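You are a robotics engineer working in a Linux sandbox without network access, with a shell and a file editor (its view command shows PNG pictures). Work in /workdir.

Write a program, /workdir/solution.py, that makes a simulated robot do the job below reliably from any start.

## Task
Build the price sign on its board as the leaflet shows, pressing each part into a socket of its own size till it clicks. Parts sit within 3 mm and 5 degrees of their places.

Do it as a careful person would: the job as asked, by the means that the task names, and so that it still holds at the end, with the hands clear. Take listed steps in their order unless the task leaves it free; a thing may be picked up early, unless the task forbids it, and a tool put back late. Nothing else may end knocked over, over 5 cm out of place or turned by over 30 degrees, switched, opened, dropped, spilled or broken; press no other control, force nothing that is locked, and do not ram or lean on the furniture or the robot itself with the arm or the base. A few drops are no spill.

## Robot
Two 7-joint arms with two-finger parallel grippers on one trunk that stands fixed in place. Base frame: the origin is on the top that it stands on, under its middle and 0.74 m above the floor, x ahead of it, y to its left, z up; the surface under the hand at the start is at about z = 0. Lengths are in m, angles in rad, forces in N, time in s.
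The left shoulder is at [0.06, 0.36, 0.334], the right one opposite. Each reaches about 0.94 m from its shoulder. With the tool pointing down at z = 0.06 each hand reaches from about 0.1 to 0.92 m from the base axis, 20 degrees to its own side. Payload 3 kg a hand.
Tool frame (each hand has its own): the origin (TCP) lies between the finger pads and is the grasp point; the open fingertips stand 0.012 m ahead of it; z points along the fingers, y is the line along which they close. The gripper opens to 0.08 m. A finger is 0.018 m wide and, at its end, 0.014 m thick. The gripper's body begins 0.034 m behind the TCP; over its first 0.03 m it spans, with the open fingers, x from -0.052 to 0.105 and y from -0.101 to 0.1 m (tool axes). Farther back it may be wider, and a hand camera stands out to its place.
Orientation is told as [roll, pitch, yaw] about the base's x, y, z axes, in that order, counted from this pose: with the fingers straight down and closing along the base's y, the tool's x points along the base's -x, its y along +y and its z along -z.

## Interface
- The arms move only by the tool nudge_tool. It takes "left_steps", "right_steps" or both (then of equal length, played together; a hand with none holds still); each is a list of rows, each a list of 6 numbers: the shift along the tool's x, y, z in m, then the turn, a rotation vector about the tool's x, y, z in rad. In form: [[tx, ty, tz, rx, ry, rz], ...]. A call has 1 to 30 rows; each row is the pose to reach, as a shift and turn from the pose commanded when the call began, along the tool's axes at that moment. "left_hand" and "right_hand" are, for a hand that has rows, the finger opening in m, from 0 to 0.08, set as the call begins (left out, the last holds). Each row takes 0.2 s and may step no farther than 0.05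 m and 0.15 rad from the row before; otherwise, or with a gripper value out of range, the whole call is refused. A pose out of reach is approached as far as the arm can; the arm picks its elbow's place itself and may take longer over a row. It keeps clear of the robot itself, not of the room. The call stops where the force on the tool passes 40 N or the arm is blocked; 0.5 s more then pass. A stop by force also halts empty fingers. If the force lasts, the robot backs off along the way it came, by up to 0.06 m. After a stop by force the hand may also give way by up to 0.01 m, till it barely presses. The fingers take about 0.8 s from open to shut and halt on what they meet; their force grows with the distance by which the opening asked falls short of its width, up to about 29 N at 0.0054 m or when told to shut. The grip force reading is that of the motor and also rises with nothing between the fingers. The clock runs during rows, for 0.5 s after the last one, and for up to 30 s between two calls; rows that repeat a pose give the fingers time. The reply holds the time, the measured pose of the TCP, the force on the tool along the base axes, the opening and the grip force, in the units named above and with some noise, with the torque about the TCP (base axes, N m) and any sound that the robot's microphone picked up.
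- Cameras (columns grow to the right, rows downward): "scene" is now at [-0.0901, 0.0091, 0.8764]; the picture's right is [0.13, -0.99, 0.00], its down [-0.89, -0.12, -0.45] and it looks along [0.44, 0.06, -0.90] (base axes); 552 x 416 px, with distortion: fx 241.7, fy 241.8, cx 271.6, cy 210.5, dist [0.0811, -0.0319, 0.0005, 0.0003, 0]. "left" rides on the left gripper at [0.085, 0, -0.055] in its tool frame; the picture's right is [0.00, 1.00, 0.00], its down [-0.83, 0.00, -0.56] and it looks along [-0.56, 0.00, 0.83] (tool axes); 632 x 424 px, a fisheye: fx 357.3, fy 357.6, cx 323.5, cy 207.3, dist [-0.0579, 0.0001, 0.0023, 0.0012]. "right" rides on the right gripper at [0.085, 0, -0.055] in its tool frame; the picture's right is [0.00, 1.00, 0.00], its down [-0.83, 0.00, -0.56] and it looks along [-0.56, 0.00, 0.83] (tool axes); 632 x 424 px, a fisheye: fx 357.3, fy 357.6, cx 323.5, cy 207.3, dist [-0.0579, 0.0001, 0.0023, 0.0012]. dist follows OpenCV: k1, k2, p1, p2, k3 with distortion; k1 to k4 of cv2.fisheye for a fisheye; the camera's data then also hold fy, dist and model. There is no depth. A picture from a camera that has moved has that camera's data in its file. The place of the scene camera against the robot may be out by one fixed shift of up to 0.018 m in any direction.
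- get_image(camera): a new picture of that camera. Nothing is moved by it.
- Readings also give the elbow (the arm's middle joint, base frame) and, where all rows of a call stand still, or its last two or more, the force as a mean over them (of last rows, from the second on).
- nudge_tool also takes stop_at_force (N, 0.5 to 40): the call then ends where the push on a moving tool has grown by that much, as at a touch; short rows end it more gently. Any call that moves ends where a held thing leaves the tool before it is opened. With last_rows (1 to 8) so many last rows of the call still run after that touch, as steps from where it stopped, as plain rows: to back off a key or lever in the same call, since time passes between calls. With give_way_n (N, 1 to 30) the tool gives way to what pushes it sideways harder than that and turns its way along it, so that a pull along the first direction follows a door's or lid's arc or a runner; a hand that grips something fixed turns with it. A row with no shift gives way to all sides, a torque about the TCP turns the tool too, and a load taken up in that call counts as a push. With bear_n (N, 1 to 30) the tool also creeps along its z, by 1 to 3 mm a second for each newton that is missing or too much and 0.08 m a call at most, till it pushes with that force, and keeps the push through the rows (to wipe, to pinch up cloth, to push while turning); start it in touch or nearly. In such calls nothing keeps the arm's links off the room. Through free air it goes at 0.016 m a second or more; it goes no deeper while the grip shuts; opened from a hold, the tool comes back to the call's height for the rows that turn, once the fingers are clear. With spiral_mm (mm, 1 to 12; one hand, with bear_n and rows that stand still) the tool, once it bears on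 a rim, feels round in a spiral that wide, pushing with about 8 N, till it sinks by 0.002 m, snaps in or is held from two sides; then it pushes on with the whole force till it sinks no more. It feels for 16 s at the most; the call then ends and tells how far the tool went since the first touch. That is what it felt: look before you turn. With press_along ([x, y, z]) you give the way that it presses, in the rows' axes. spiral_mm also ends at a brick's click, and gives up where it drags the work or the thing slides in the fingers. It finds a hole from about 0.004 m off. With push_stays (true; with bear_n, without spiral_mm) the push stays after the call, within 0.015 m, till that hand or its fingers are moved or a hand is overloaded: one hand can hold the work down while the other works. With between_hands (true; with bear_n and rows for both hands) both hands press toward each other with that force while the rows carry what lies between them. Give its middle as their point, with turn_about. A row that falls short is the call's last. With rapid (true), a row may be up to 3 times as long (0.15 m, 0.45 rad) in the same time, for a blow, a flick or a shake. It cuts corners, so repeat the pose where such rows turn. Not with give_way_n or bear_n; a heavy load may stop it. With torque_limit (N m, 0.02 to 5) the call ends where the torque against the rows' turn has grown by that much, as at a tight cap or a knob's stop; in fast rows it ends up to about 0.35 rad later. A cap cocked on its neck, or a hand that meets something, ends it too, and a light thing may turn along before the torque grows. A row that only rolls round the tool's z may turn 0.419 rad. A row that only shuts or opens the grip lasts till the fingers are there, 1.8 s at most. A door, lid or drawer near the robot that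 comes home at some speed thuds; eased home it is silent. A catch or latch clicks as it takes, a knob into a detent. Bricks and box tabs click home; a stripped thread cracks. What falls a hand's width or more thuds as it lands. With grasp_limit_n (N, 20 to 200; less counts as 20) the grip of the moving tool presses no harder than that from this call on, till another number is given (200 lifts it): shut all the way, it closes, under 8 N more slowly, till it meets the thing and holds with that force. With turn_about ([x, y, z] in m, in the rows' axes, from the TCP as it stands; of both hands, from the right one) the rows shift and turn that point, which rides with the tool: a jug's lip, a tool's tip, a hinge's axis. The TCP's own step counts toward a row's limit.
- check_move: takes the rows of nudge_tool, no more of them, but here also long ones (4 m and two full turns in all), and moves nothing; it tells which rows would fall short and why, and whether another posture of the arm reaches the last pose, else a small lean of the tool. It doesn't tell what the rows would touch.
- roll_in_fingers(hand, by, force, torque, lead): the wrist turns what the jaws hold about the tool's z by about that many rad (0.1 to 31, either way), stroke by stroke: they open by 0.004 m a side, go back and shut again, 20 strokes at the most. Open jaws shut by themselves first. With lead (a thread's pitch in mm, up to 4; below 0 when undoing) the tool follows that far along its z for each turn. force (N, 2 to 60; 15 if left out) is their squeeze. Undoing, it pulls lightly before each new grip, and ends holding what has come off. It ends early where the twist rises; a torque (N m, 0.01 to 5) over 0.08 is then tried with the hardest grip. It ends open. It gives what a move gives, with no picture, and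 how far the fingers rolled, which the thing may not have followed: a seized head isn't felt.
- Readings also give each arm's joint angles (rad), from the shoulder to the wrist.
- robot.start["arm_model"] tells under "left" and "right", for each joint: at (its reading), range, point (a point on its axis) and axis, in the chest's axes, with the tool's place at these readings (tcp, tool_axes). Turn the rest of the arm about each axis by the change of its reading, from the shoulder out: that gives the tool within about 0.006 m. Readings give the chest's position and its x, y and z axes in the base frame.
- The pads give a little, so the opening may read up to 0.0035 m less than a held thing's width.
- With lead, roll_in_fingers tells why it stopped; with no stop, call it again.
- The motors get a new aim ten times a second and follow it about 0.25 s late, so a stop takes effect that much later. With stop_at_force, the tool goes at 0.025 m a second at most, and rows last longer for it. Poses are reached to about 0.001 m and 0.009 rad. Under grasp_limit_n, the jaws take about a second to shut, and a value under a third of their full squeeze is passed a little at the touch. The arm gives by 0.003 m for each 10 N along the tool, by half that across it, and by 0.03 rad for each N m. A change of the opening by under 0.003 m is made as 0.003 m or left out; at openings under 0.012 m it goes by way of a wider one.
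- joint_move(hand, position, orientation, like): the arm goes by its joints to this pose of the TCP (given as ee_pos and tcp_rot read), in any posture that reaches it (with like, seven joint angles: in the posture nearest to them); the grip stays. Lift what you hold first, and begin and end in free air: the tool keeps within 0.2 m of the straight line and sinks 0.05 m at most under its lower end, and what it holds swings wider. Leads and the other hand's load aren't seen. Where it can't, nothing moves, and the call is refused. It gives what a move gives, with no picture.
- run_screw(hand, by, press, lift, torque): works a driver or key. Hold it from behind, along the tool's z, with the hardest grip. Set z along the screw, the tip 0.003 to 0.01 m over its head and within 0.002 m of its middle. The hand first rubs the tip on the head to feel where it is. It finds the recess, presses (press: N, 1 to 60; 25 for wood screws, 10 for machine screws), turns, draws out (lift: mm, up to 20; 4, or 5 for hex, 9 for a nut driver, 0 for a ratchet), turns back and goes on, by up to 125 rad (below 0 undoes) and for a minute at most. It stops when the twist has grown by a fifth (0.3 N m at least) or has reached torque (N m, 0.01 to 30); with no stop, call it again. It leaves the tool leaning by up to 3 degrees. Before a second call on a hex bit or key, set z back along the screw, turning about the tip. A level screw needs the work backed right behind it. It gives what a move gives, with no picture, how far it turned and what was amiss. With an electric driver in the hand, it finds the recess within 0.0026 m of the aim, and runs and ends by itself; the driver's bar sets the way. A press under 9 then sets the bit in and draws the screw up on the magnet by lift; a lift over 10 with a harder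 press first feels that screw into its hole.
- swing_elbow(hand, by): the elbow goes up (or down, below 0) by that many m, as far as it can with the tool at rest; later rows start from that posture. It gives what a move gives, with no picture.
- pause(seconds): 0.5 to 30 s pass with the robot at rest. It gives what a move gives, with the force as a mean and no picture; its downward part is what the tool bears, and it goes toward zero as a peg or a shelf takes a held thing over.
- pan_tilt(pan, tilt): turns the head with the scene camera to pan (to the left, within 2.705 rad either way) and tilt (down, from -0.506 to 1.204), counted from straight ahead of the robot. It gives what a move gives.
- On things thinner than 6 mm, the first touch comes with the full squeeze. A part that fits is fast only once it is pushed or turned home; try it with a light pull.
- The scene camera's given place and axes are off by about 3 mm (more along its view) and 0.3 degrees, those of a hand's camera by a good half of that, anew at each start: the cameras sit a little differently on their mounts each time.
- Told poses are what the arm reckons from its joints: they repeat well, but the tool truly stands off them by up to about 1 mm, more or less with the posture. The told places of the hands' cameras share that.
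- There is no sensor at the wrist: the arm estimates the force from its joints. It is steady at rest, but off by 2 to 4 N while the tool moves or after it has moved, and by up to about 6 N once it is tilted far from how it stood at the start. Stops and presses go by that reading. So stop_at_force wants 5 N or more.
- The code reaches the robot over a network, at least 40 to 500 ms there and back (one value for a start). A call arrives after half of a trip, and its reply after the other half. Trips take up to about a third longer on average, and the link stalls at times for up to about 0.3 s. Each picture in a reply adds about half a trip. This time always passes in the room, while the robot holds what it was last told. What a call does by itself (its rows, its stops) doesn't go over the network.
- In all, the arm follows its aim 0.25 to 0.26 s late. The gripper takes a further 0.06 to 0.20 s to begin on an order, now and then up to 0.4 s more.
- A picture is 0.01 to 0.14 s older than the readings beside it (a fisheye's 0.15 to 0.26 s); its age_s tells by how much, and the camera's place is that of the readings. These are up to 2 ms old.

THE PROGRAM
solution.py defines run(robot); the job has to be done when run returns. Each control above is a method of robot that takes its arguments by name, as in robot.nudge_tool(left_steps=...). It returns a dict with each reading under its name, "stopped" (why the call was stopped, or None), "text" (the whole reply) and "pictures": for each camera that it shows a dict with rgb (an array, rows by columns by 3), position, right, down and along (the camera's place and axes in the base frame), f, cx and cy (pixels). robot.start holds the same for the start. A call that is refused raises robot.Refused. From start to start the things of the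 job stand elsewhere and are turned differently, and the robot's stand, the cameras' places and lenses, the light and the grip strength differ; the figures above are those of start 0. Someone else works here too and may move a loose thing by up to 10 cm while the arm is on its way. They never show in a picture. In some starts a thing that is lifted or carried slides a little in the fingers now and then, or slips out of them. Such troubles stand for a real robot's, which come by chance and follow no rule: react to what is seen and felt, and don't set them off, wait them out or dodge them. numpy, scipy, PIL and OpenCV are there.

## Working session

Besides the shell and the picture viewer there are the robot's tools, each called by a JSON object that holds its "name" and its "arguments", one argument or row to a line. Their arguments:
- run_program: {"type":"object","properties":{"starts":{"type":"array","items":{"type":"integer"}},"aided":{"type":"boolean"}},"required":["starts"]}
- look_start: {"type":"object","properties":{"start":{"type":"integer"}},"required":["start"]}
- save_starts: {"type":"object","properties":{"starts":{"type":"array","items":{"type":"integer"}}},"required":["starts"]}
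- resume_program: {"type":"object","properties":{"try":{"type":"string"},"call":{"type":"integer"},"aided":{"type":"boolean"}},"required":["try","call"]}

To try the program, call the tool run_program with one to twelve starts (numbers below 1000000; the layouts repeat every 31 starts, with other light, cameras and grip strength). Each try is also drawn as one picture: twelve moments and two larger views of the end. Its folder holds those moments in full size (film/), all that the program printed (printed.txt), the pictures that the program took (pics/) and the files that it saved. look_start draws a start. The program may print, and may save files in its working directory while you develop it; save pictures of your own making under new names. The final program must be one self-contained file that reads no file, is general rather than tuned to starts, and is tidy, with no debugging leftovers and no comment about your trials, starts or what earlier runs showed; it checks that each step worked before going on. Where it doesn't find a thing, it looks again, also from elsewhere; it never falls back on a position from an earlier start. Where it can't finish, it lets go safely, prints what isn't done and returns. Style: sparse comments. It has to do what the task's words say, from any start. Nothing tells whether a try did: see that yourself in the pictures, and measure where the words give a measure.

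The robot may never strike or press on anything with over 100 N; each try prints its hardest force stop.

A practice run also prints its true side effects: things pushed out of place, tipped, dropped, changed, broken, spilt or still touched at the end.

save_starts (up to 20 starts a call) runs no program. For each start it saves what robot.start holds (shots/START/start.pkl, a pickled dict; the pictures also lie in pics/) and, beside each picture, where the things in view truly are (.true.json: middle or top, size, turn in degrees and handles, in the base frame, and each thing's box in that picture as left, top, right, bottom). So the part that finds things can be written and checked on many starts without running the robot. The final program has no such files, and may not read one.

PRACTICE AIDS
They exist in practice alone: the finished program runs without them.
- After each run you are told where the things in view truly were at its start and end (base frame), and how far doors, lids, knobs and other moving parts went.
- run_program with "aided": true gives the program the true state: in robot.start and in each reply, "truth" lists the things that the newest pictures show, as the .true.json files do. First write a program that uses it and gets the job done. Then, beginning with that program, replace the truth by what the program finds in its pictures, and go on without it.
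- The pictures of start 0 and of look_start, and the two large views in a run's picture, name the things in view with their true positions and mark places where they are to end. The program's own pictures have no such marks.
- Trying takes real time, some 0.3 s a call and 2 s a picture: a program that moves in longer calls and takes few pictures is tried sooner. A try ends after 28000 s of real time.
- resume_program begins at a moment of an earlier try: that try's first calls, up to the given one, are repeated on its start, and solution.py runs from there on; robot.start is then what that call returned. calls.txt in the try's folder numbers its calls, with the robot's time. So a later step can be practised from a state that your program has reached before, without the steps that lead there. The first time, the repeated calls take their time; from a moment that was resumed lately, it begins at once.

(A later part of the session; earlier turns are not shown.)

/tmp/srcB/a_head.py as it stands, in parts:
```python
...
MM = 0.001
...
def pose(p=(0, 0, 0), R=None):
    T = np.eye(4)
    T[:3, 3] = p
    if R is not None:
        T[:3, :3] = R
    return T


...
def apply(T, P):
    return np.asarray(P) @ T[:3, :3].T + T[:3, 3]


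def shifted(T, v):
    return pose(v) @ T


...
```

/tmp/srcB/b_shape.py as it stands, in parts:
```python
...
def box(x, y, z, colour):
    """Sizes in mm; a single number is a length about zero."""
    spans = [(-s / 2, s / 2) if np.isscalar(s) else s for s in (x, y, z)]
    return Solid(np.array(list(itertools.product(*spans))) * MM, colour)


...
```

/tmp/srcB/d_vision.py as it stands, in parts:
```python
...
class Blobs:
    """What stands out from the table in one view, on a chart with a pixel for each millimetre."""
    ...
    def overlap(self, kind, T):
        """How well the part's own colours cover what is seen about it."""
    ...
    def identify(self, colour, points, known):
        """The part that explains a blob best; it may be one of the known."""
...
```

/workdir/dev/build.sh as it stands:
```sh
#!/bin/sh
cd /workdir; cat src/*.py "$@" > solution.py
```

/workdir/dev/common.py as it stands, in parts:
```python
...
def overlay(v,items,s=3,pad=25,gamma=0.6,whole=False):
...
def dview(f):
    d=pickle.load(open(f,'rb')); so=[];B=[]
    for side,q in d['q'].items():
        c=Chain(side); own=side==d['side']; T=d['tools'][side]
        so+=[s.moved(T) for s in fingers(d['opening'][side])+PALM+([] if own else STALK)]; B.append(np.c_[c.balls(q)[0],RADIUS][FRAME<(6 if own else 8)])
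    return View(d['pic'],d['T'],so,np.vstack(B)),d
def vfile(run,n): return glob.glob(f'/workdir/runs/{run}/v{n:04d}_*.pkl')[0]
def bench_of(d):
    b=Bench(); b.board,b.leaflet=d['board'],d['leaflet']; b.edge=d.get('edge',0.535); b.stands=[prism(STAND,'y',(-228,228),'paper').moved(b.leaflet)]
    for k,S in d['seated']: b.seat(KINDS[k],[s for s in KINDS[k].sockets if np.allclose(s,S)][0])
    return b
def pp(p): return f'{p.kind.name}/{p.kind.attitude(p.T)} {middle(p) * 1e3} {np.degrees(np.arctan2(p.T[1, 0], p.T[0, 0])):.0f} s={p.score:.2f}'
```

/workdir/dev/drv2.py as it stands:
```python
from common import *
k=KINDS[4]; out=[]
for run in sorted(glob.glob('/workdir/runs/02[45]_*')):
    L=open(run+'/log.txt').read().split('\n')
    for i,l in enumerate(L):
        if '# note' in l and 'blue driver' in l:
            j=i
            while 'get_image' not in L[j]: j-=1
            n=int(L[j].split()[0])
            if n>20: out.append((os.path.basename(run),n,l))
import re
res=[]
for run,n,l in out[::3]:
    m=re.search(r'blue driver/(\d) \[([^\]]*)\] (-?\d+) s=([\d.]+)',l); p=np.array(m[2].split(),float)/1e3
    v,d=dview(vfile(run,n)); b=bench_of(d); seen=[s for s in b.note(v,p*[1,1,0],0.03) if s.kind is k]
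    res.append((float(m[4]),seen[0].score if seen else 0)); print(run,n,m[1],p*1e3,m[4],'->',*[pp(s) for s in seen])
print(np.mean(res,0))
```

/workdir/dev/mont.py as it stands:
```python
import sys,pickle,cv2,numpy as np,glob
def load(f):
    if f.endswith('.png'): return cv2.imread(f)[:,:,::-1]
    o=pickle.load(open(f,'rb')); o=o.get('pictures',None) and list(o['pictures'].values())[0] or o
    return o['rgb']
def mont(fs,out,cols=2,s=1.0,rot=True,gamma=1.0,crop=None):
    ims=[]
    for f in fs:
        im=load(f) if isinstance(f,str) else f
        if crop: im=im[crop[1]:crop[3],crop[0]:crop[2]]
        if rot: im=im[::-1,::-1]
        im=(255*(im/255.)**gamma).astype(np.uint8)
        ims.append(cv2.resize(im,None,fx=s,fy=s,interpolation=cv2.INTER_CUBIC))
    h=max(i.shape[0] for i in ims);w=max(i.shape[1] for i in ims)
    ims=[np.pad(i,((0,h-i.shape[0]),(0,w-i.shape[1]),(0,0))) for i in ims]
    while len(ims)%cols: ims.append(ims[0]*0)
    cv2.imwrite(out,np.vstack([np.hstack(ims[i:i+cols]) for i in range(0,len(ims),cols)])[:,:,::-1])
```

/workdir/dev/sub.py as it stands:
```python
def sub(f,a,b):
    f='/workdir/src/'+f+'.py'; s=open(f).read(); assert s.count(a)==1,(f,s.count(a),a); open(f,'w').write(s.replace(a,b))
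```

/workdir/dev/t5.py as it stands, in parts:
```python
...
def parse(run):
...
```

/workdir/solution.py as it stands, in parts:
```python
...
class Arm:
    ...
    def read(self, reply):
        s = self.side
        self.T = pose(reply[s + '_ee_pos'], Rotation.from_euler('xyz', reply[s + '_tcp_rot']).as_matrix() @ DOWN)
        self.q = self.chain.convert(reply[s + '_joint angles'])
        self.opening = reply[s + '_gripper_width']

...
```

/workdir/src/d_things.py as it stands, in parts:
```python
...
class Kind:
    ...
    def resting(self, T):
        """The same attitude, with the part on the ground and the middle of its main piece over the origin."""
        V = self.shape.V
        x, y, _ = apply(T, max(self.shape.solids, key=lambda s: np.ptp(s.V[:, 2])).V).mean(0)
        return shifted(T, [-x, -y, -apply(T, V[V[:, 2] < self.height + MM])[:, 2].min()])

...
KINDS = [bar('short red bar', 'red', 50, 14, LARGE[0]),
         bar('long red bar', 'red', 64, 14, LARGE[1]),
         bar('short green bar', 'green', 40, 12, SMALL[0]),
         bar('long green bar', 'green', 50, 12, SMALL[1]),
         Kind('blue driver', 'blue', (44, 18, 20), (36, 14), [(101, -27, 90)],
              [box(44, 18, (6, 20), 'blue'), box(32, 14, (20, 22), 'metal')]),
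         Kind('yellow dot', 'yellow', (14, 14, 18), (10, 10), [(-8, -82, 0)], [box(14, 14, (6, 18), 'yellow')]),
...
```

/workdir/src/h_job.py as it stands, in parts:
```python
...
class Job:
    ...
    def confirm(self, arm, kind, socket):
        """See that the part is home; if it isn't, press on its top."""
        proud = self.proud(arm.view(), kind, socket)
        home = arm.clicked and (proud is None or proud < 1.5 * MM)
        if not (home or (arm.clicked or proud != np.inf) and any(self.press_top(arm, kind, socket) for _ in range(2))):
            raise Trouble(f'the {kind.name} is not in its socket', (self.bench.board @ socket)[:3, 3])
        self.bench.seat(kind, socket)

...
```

```bash
cd /workdir/dev; export OMP_NUM_THREADS=1; cat > drv3.py <<'E'
from common import *
k=KINDS[4]; ims=[]
for run,n,p in (('025_start28',609,(180.3,-62.7)),('025_start12',860,(286,605)),('025_start13',736,(329.4,-194.2)),('025_start22',258,(503.5,187.6)),('025_start25',685,(374.9,-146)),('025_start25',594,(374.4,-145.3)),('025_start12',553,(289,267)),('025_start0',641,(482,-49))):
    v,d=dview(vfile(run,n)); b=bench_of(d); p=np.r_[p,0]/1e3
    bl=Blobs(v,p,0.03,[]); s=[bl.identify(c,P,[]) for c,P in bl if c=='blue']; s=[x for x in s if x]
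    if not s: print(run,n,'none'); T=pose(p)
    else: T=s[0].T; print(run,n,pp(s[0]),round(bl.overlap(k,T),2))
    ims.append(cv2.resize(overlay(v,[(k.shape,T,v.solids)],s=5,pad=14),(440,440)))
cv2.imwrite('m0.png',np.vstack([np.hstack(ims[:4]),np.hstack(ims[4:])])[...,::-1])
E
python3 drv3.py
```

```text
025_start28 609 blue driver/1 [180.42 -62.55  10.  ] -179 s=0.43 0.76
025_start12 860 blue driver/2 [285.95 605.21  10.  ] 171 s=0.44 0.91
025_start13 736 blue driver/0 [ 329.09 -194.05    9.  ] 0 s=0.63 0.91
025_start22 258 blue driver/0 [507.25 204.85   9.  ] -49 s=0.10 0.34
025_start25 685 blue driver/2 [ 377.53 -149.85   10.  ] 62 s=0.45 0.78
025_start25 594 blue driver/1 [ 369.24 -145.97   10.  ] -140 s=0.13 0.57
025_start12 553 blue driver/1 [288.89 266.57  10.  ] 80 s=0.41 0.85
025_start0 641 blue driver/1 [482.11 -49.09  10.  ] 143 s=0.56 0.82
```

View /workdir/dev/m0.png

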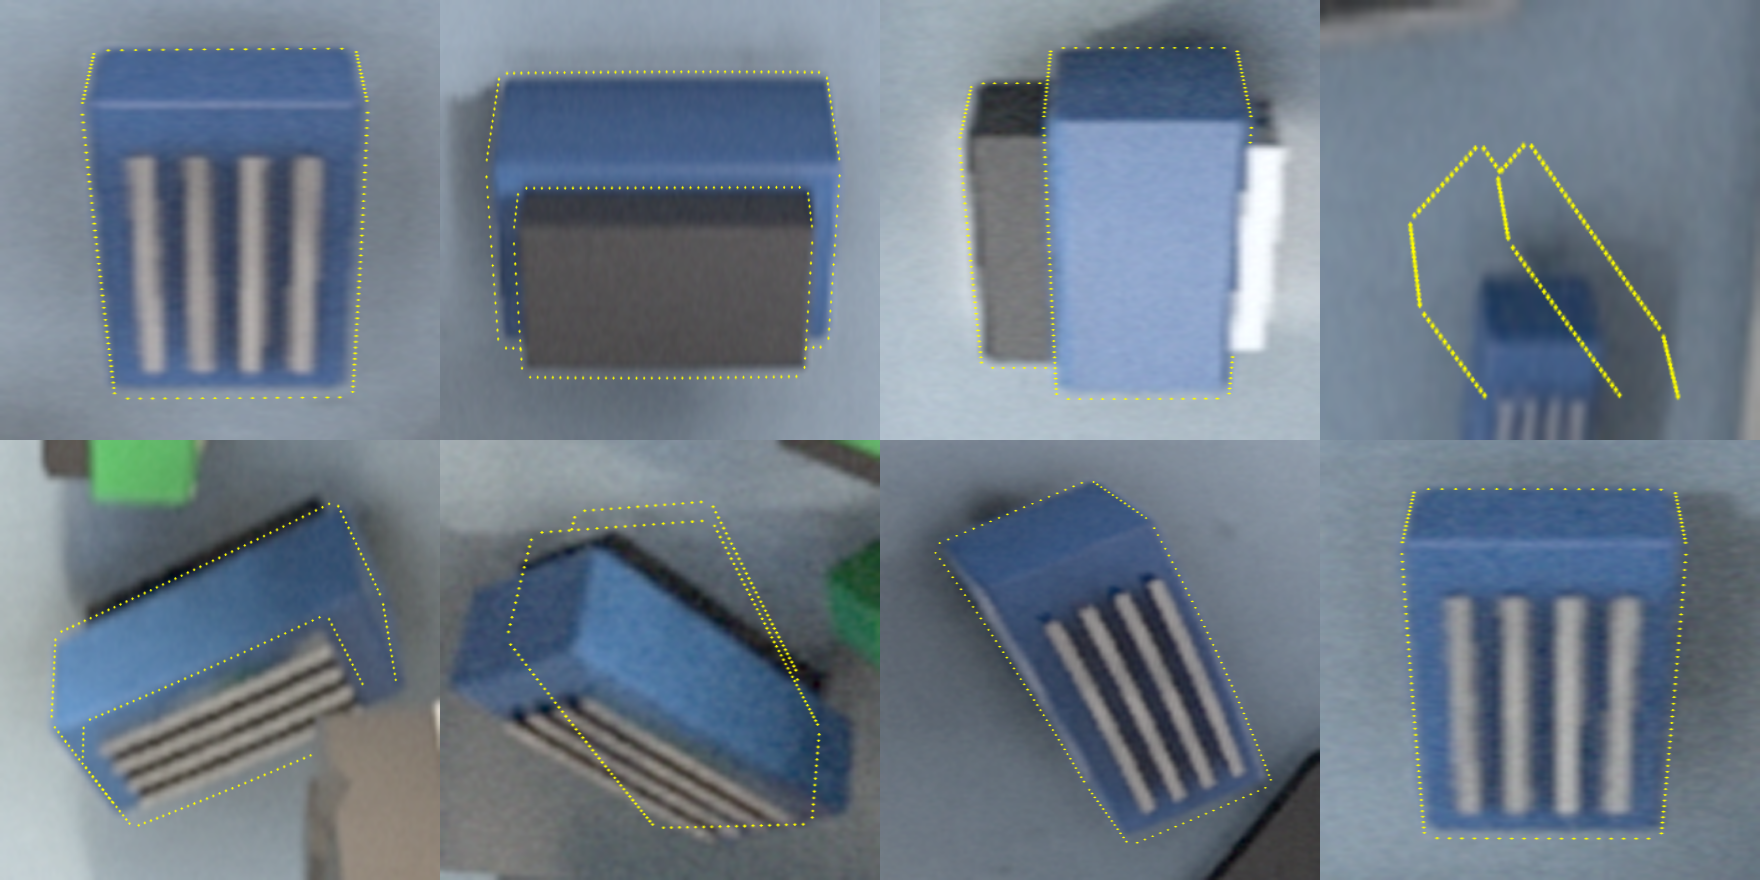

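```bash
cd /workdir/dev; export OMP_NUM_THREADS=1; cat > ed.py <<'E'
from sub import sub
sub('d_things', "[box(44, 18, (6, 20), 'blue'), box(32, 14, (20, 22), 'metal')]", "[box(44, 18, (6, 19), 'blue'), box(32, 14, (19, 20), 'metal')]")
sub('d_things', """        V = self.shape.V
        x, y, _ = apply(T, max(self.shape.solids, key=lambda s: np.ptp(s.V[:, 2])).V).mean(0)
        return shifted(T, [-x, -y, -apply(T, V[V[:, 2] < self.height + MM])[:, 2].min()])""", """        x, y, _ = apply(T, max(self.shape.solids, key=lambda s: np.ptp(s.V[:, 2])).V).mean(0)
        return shifted(T, [-x, -y, -apply(T, self.shape.V)[:, 2].min()])""")
sub('h_job', "proud is None or proud < 1.5 * MM", "proud is None or proud < 2.2 * MM")
E
python3 ed.py; rm -r /tmp/srcB; cp -r ../src /tmp/srcB; sed -i "s/box(44, 18, (6, 19), 'blue')/box(43.4, 17.4, (6, 19.5), 'blue')/; s/(19, 20), 'metal'/(19.5, 20), 'metal'/" /tmp/srcB/d_things.py; python3 drv2.py > /tmp/a.txt & SRC=/tmp/srcB python3 drv2.py > /tmp/b.txt; wait; tail -qn1 /tmp/a.txt /tmp/b.txt; grep -c -- '->$' /tmp/a.txt /tmp/b.txt;  grep -E '^025_start12 8[67]|start13 736' /tmp/a.txt /tmp/b.txt
```

```text
[0.6  0.57]
[0.6  0.59]
/tmp/a.txt:2
/tmp/b.txt:3
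/tmp/a.txt:025_start12 860 2 [285.91 604.75  10.  ] 0.59 -> blue driver/2 [285.94 605.31  10.  ] 170 s=0.55
/tmp/a.txt:025_start12 877 2 [359.83 254.55  10.  ] 0.61 -> blue driver/2 [360.11 254.95  10.  ] 135 s=0.55
/tmp/a.txt:025_start13 736 0 [ 329.41 -194.25    9.  ] 0.54 -> blue driver/0 [ 329.67 -194.25    9.  ] -1 s=0.62
/tmp/b.txt:025_start12 860 2 [285.91 604.75  10.  ] 0.59 -> blue driver/2 [285.63 605.36  10.  ] 170 s=0.66
/tmp/b.txt:025_start12 877 2 [359.83 254.55  10.  ] 0.61 -> blue driver/2 [360.13 254.92  10.  ] 135 s=0.63
/tmp/b.txt:025_start13 736 0 [ 329.41 -194.25    9.  ] 0.54 -> blue driver/0 [ 329.4  -194.29    8.7 ] -0 s=0.74
```

```bash
cd /workdir; export OMP_NUM_THREADS=1; cp /tmp/srcB/d_things.py src/d_things.py; cd dev; (python3 replay.py $(seq 0 2 30) > /tmp/a.txt &  python3 replay.py $(seq 1 2 30) > /tmp/b.txt; wait); cat /tmp/a.txt /tmp/b.txt | sort -n | cut -c1-170
```

```text
0 11s 3434112 strays 5 visor/0(367,283)0.95 blue d/1(200,-123)0.67 visor/0(415,-336)0.95 BAD yellow dot[0.467, 0.171]
1 12s 3434112 strays 7 visor/0(373,-311)0.92 visor/0(489,37)0.81 blue d/1(455,-421)0.72 
2 11s 3434112 strays 10 visor/0(154,505)0.90 blue d/1(461,19)0.59 visor/0(334,-202)0.91 
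3 10s 3434112 strays 3 blue d/1(215,-331)0.67 visor/0(134,29)0.94 visor/0(458,-190)0.91 
4 9s 3434112 strays 4 visor/0(349,337)0.89 yellow/0(265,337)0.56 blue d/1(360,-167)0.63 visor/0(256,-301)0.95 
5 11s 3434112 strays 4 visor/0(421,409)0.83 visor/0(480,-149)0.88 blue d/1(539,-320)0.65 BAD short red bar[0.338, 0.389]
6 8s 3434112 strays 3 yellow/0(178,291)0.58 visor/0(289,235)0.91 visor/0(77,-178)0.87 blue d/1(385,-257)0.67 BAD long red bar[0.451, 0.2]
7 9s 3434112 strays 6 visor/0(374,63)0.94 visor/0(481,-259)0.91 blue d/1(444,-401)0.66 
8 8s 3443112 strays 6 blue d/1(476,24)0.73 visor/0(430,261)0.86 visor/0(167,-16)0.93 BAD long red bar[0.1, 0.169] long green bar[0.341, -0.268]
9 10s 2534112 strays 4 visor/0(417,268)0.90 blue d/1(122,-161)0.51 visor/0(266,-156)0.92 BAD short red bar[0.256, 0.368] long red bar[0.261, 0.479] yellow dot[0.432, 0.48
10 10s 3434112 strays 6 visor/0(416,372)0.94 blue d/1(170,-163)0.61 visor/0(71,-84)0.81 
11 8s 3434112 strays 5 visor/0(459,626)0.93 blue d/1(313,233)0.67 visor/0(156,21)0.94 
12 10s 3434112 strays 6 visor/0(570,943)0.92 visor/0(289,341)0.94 blue d/1(288,267)0.64 
13 7s 3434112 strays 5 yellow/0(537,301)0.60 visor/0(433,180)0.84 blue d/1(470,-280)0.45 visor/0(548,-243)0.92 
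14 10s 3434112 strays 6 visor/0(214,406)0.84 blue d/1(397,-179)0.63 visor/0(257,-238)0.94 yellow/0(451,-22)0.55 BAD short red bar[0.108, 0.222] short red bar[0.214, 0.177
15 11s 3434112 strays 3 visor/0(204,485)0.91 visor/0(477,231)0.89 blue d/1(249,-219)0.73 
16 9s 3434112 strays 6 visor/0(479,181)0.92 visor/0(260,328)0.89 blue d/1(133,-117)0.69 BAD long green bar[0.225, -0.043]
17 12s 3434112 strays 10 yellow/0(376,239)0.58 blue d/1(439,-161)0.68 visor/0(470,98)0.82 visor/0(489,-62)0.91 BAD long red bar[0.46, 0.318]
18 9s 3434112 strays 3 visor/0(429,417)0.85 blue d/1(554,-145)0.66 visor/0(416,-78)0.91 BAD short red bar[0.32, 0.5]
19 9s 3434112 strays 4 visor/0(462,490)0.89 visor/0(466,-16)0.95 blue d/1(366,-128)0.61 
20 8s 3434112 strays 5 visor/0(447,270)0.90 blue d/1(102,-186)0.56 visor/0(395,-200)0.92 BAD short red bar[0.387, 0.423]
21 9s 3434112 strays 6 visor/0(387,230)0.89 visor/0(455,-171)0.91 blue d/1(272,-231)0.62 BAD short red bar[0.174, 0.269]
22 8s 3434112 strays 4 blue d/1(502,187)0.66 visor/0(325,512)0.94 visor/0(185,202)0.88 
23 7s 3434112 strays 5 visor/0(476,225)0.94 blue d/1(128,4)0.63 visor/0(481,-176)0.84 BAD short red bar[0.323, 0.298] long red bar[0.41, 0.409] yellow dot[0.375, 0.286]
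24 8s 3434112 strays 4 yellow/0(133,189)0.55 visor/0(343,220)0.92 visor/0(449,-282)0.93 blue d/1(287,-408)0.58 
25 9s 3434112 strays 9 yellow/0(171,395)0.58 visor/0(389,435)0.91 blue d/1(374,-145)0.63 visor/0(460,-70)0.94 
26 8s 3434112 strays 8 visor/0(384,207)0.93 blue d/1(262,-196)0.58 visor/0(340,-203)0.90 BAD long red bar[0.27, 0.278]
27 8s 3434112 strays 5 visor/0(416,357)0.89 visor/0(448,-216)0.82 blue d/1(326,-336)0.64 BAD yellow dot[0.508, 0.218]
28 9s 3434112 strays 5 yellow/0(455,464)0.50 visor/0(310,482)0.89 visor/0(483,166)0.82 blue d/1(178,-43)0.59 
29 9s 3434112 strays 6 visor/0(167,142)0.87 visor/0(387,-200)0.92 blue d/1(434,-285)0.69 BAD long red bar[0.493, 0.185] long red bar[0.488, 0.073]
30 10s 3434112 strays 4 visor/0(205,367)0.92 visor/0(318,-73)0.90 blue d/1(468,-339)0.60 
```

```bash
cd /workdir/dev; export OMP_NUM_THREADS=1; (python3 fake.py $(seq 0 2 30) > /tmp/a.txt &  python3 fake.py $(seq 1 2 30) > /tmp/b.txt; wait); cat /tmp/a.txt /tmp/b.txt | sort -n | cut -c1-250
```

```text
0 28s moves 168 short 0 max 4.9 {'detour': 3, 'shift [37.  0.  0.] at 6 True': 1, 'long red [199. 359.] g1.4': 1}  
1 29s moves 149 short 0 max 5.0 {'detour': 5, 'long gree[ 171. -265.] g1.5': 1}  
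2 32s moves 168 short 0 max 6.5 {'detour': 6, 'long red [159. 254.] g2.0': 1, 'yellow do[500. 232.] g2.1': 1, 'visor[154. 505.] g1.2': 1}  
3 34s moves 169 short 0 max 4.7 {'detour': 7, 'long red [487.  25.] g1.6': 1, 'long red [562. 273.] g1.5': 1, 'blue driv[ 215. -331.] g2.0': 1}  
4 22s moves 150 short 0 max 4.1 {'short gre[ 265. -376.] g1.2': 1, 'detour': 1}  
5 29s moves 162 short 0 max 4.1 {'short red[237. 320.] g1.2': 1, 'detour': 4}  
6 26s moves 159 short 0 max 6.2 {'yellow do[178. 291.] g2.9': 1, 'detour': 2}  
7 27s moves 173 short 0 max 7.5 {'detour': 5, 'long red [102.  20.] g1.5': 1, 'long gree[  63. -222.] g1.2': 1, 'long gree[ 138. -440.] g3.9': 1}  
8 29s moves 162 short 0 max 4.5 {'detour': 6}  
9 36s moves 178 short 0 max 5.2 {'short red[254. 368.] g1.2': 1, 'detour': 4, 'shift [  19.05  -11.   -200.  ] at 6 True': 1}  
10 27s moves 184 short 0 max 4.7 {'short red[202. 373.] g1.2': 1, 'detour': 4}  
11 39s moves 202 short 0 max 6.5 {'detour': 8, 'short red[172. 312.] g1.5': 1, 'shift [37.  0.  0.] at 9 True': 1}  
12 49s moves 222 short 0 max 8.7 {'detour': 16, 'long gree[ 98. 457.] g3.0': 1}  
13 29s moves 170 short 0 max 4.1 {'detour': 4, 'short gre[ 245. -424.] g1.2': 1}  
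14 27s moves 191 short 0 max 4.9 {'detour': 4, 'shift [22.  0.  0.] at 15 True': 1}  
15 27s moves 170 short 0 max 4.9 {'detour': 6, 'long red [568. 368.] g1.5': 1, 'short gre[ 117. -247.] g1.5': 1, 'visor[204. 485.] g1.2': 1}  
16 28s moves 157 short 0 max 4.4 {'detour': 4, 'visor[260. 328.] g1.4': 1}  
17 37s moves 186 short 0 max 6.0 {'detour': 6, 'long red [216. 417.] g1.4': 1, 'long red [204. 314.] g1.4': 1, 'short gre[ 144. -279.] g2.5': 1}  
18 33s moves 160 short 0 max 4.2 {'long red [156.  31.] g1.2': 1, 'detour': 4}  
19 34s moves 165 short 0 max 3.7 {'detour': 2, 'short red[551. 362.] g1.5': 1}  
20 31s moves 165 short 0 max 4.2 {'detour': 3, 'yellow do[259. 373.] g1.2': 1}  
21 32s moves 164 short 0 max 4.8 {'short red[173. 265.] g1.4': 1, 'detour': 3, 'shift [-11.    19.05   0.  ] at 17 True': 1}  
22 33s moves 172 short 0 max 5.3 {'short red[185. 466.] g1.2': 1, 'detour': 5, 'short red[118. 477.] g1.4': 1, 'long gree[102. -25.] g2.0': 1}  
23 37s moves 178 short 0 max 5.0 {'detour': 8, 'long red [197. 295.] g1.5': 1, 'blue driv[128.   4.] g1.9': 1}  
24 32s moves 175 short 0 max 4.4 {'detour': 6, 'long red [540. 153.] g1.5': 1}  
25 32s moves 161 short 0 max 6.2 {'detour': 3, 'yellow do[171. 395.] g2.5': 1}  
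26 46s moves 187 short 0 max 6.6 {'detour': 7, 'shift [ 32.04 -18.5    0.  ] at 5 True': 1, 'long red [236. 408.] g1.2': 1, 'short gre[ 217. -412.] g1.9': 1}  
27 32s moves 167 short 0 max 5.1 {'short red[197. 280.] g1.5': 1, 'detour': 4, 'short gre[ 186. -275.] g1.5': 1}  
28 35s moves 187 short 0 max 5.0 {'long red [120. 501.] g1.4': 1, 'detour': 4}  
29 26s moves 145 short 0 max 3.5 {'detour': 2, 'there is no place for the long green bar': 1}  
30 27s moves 160 short 0 max 5.5 {'detour': 3, 'visor[205. 367.] g2.6': 1}  
```

```bash
cd /workdir; dev/build.sh dev/logged.py dev/debug.py; python3 -c "import ast;ast.parse(open('solution.py').read())"
```

```text
(no output)
```

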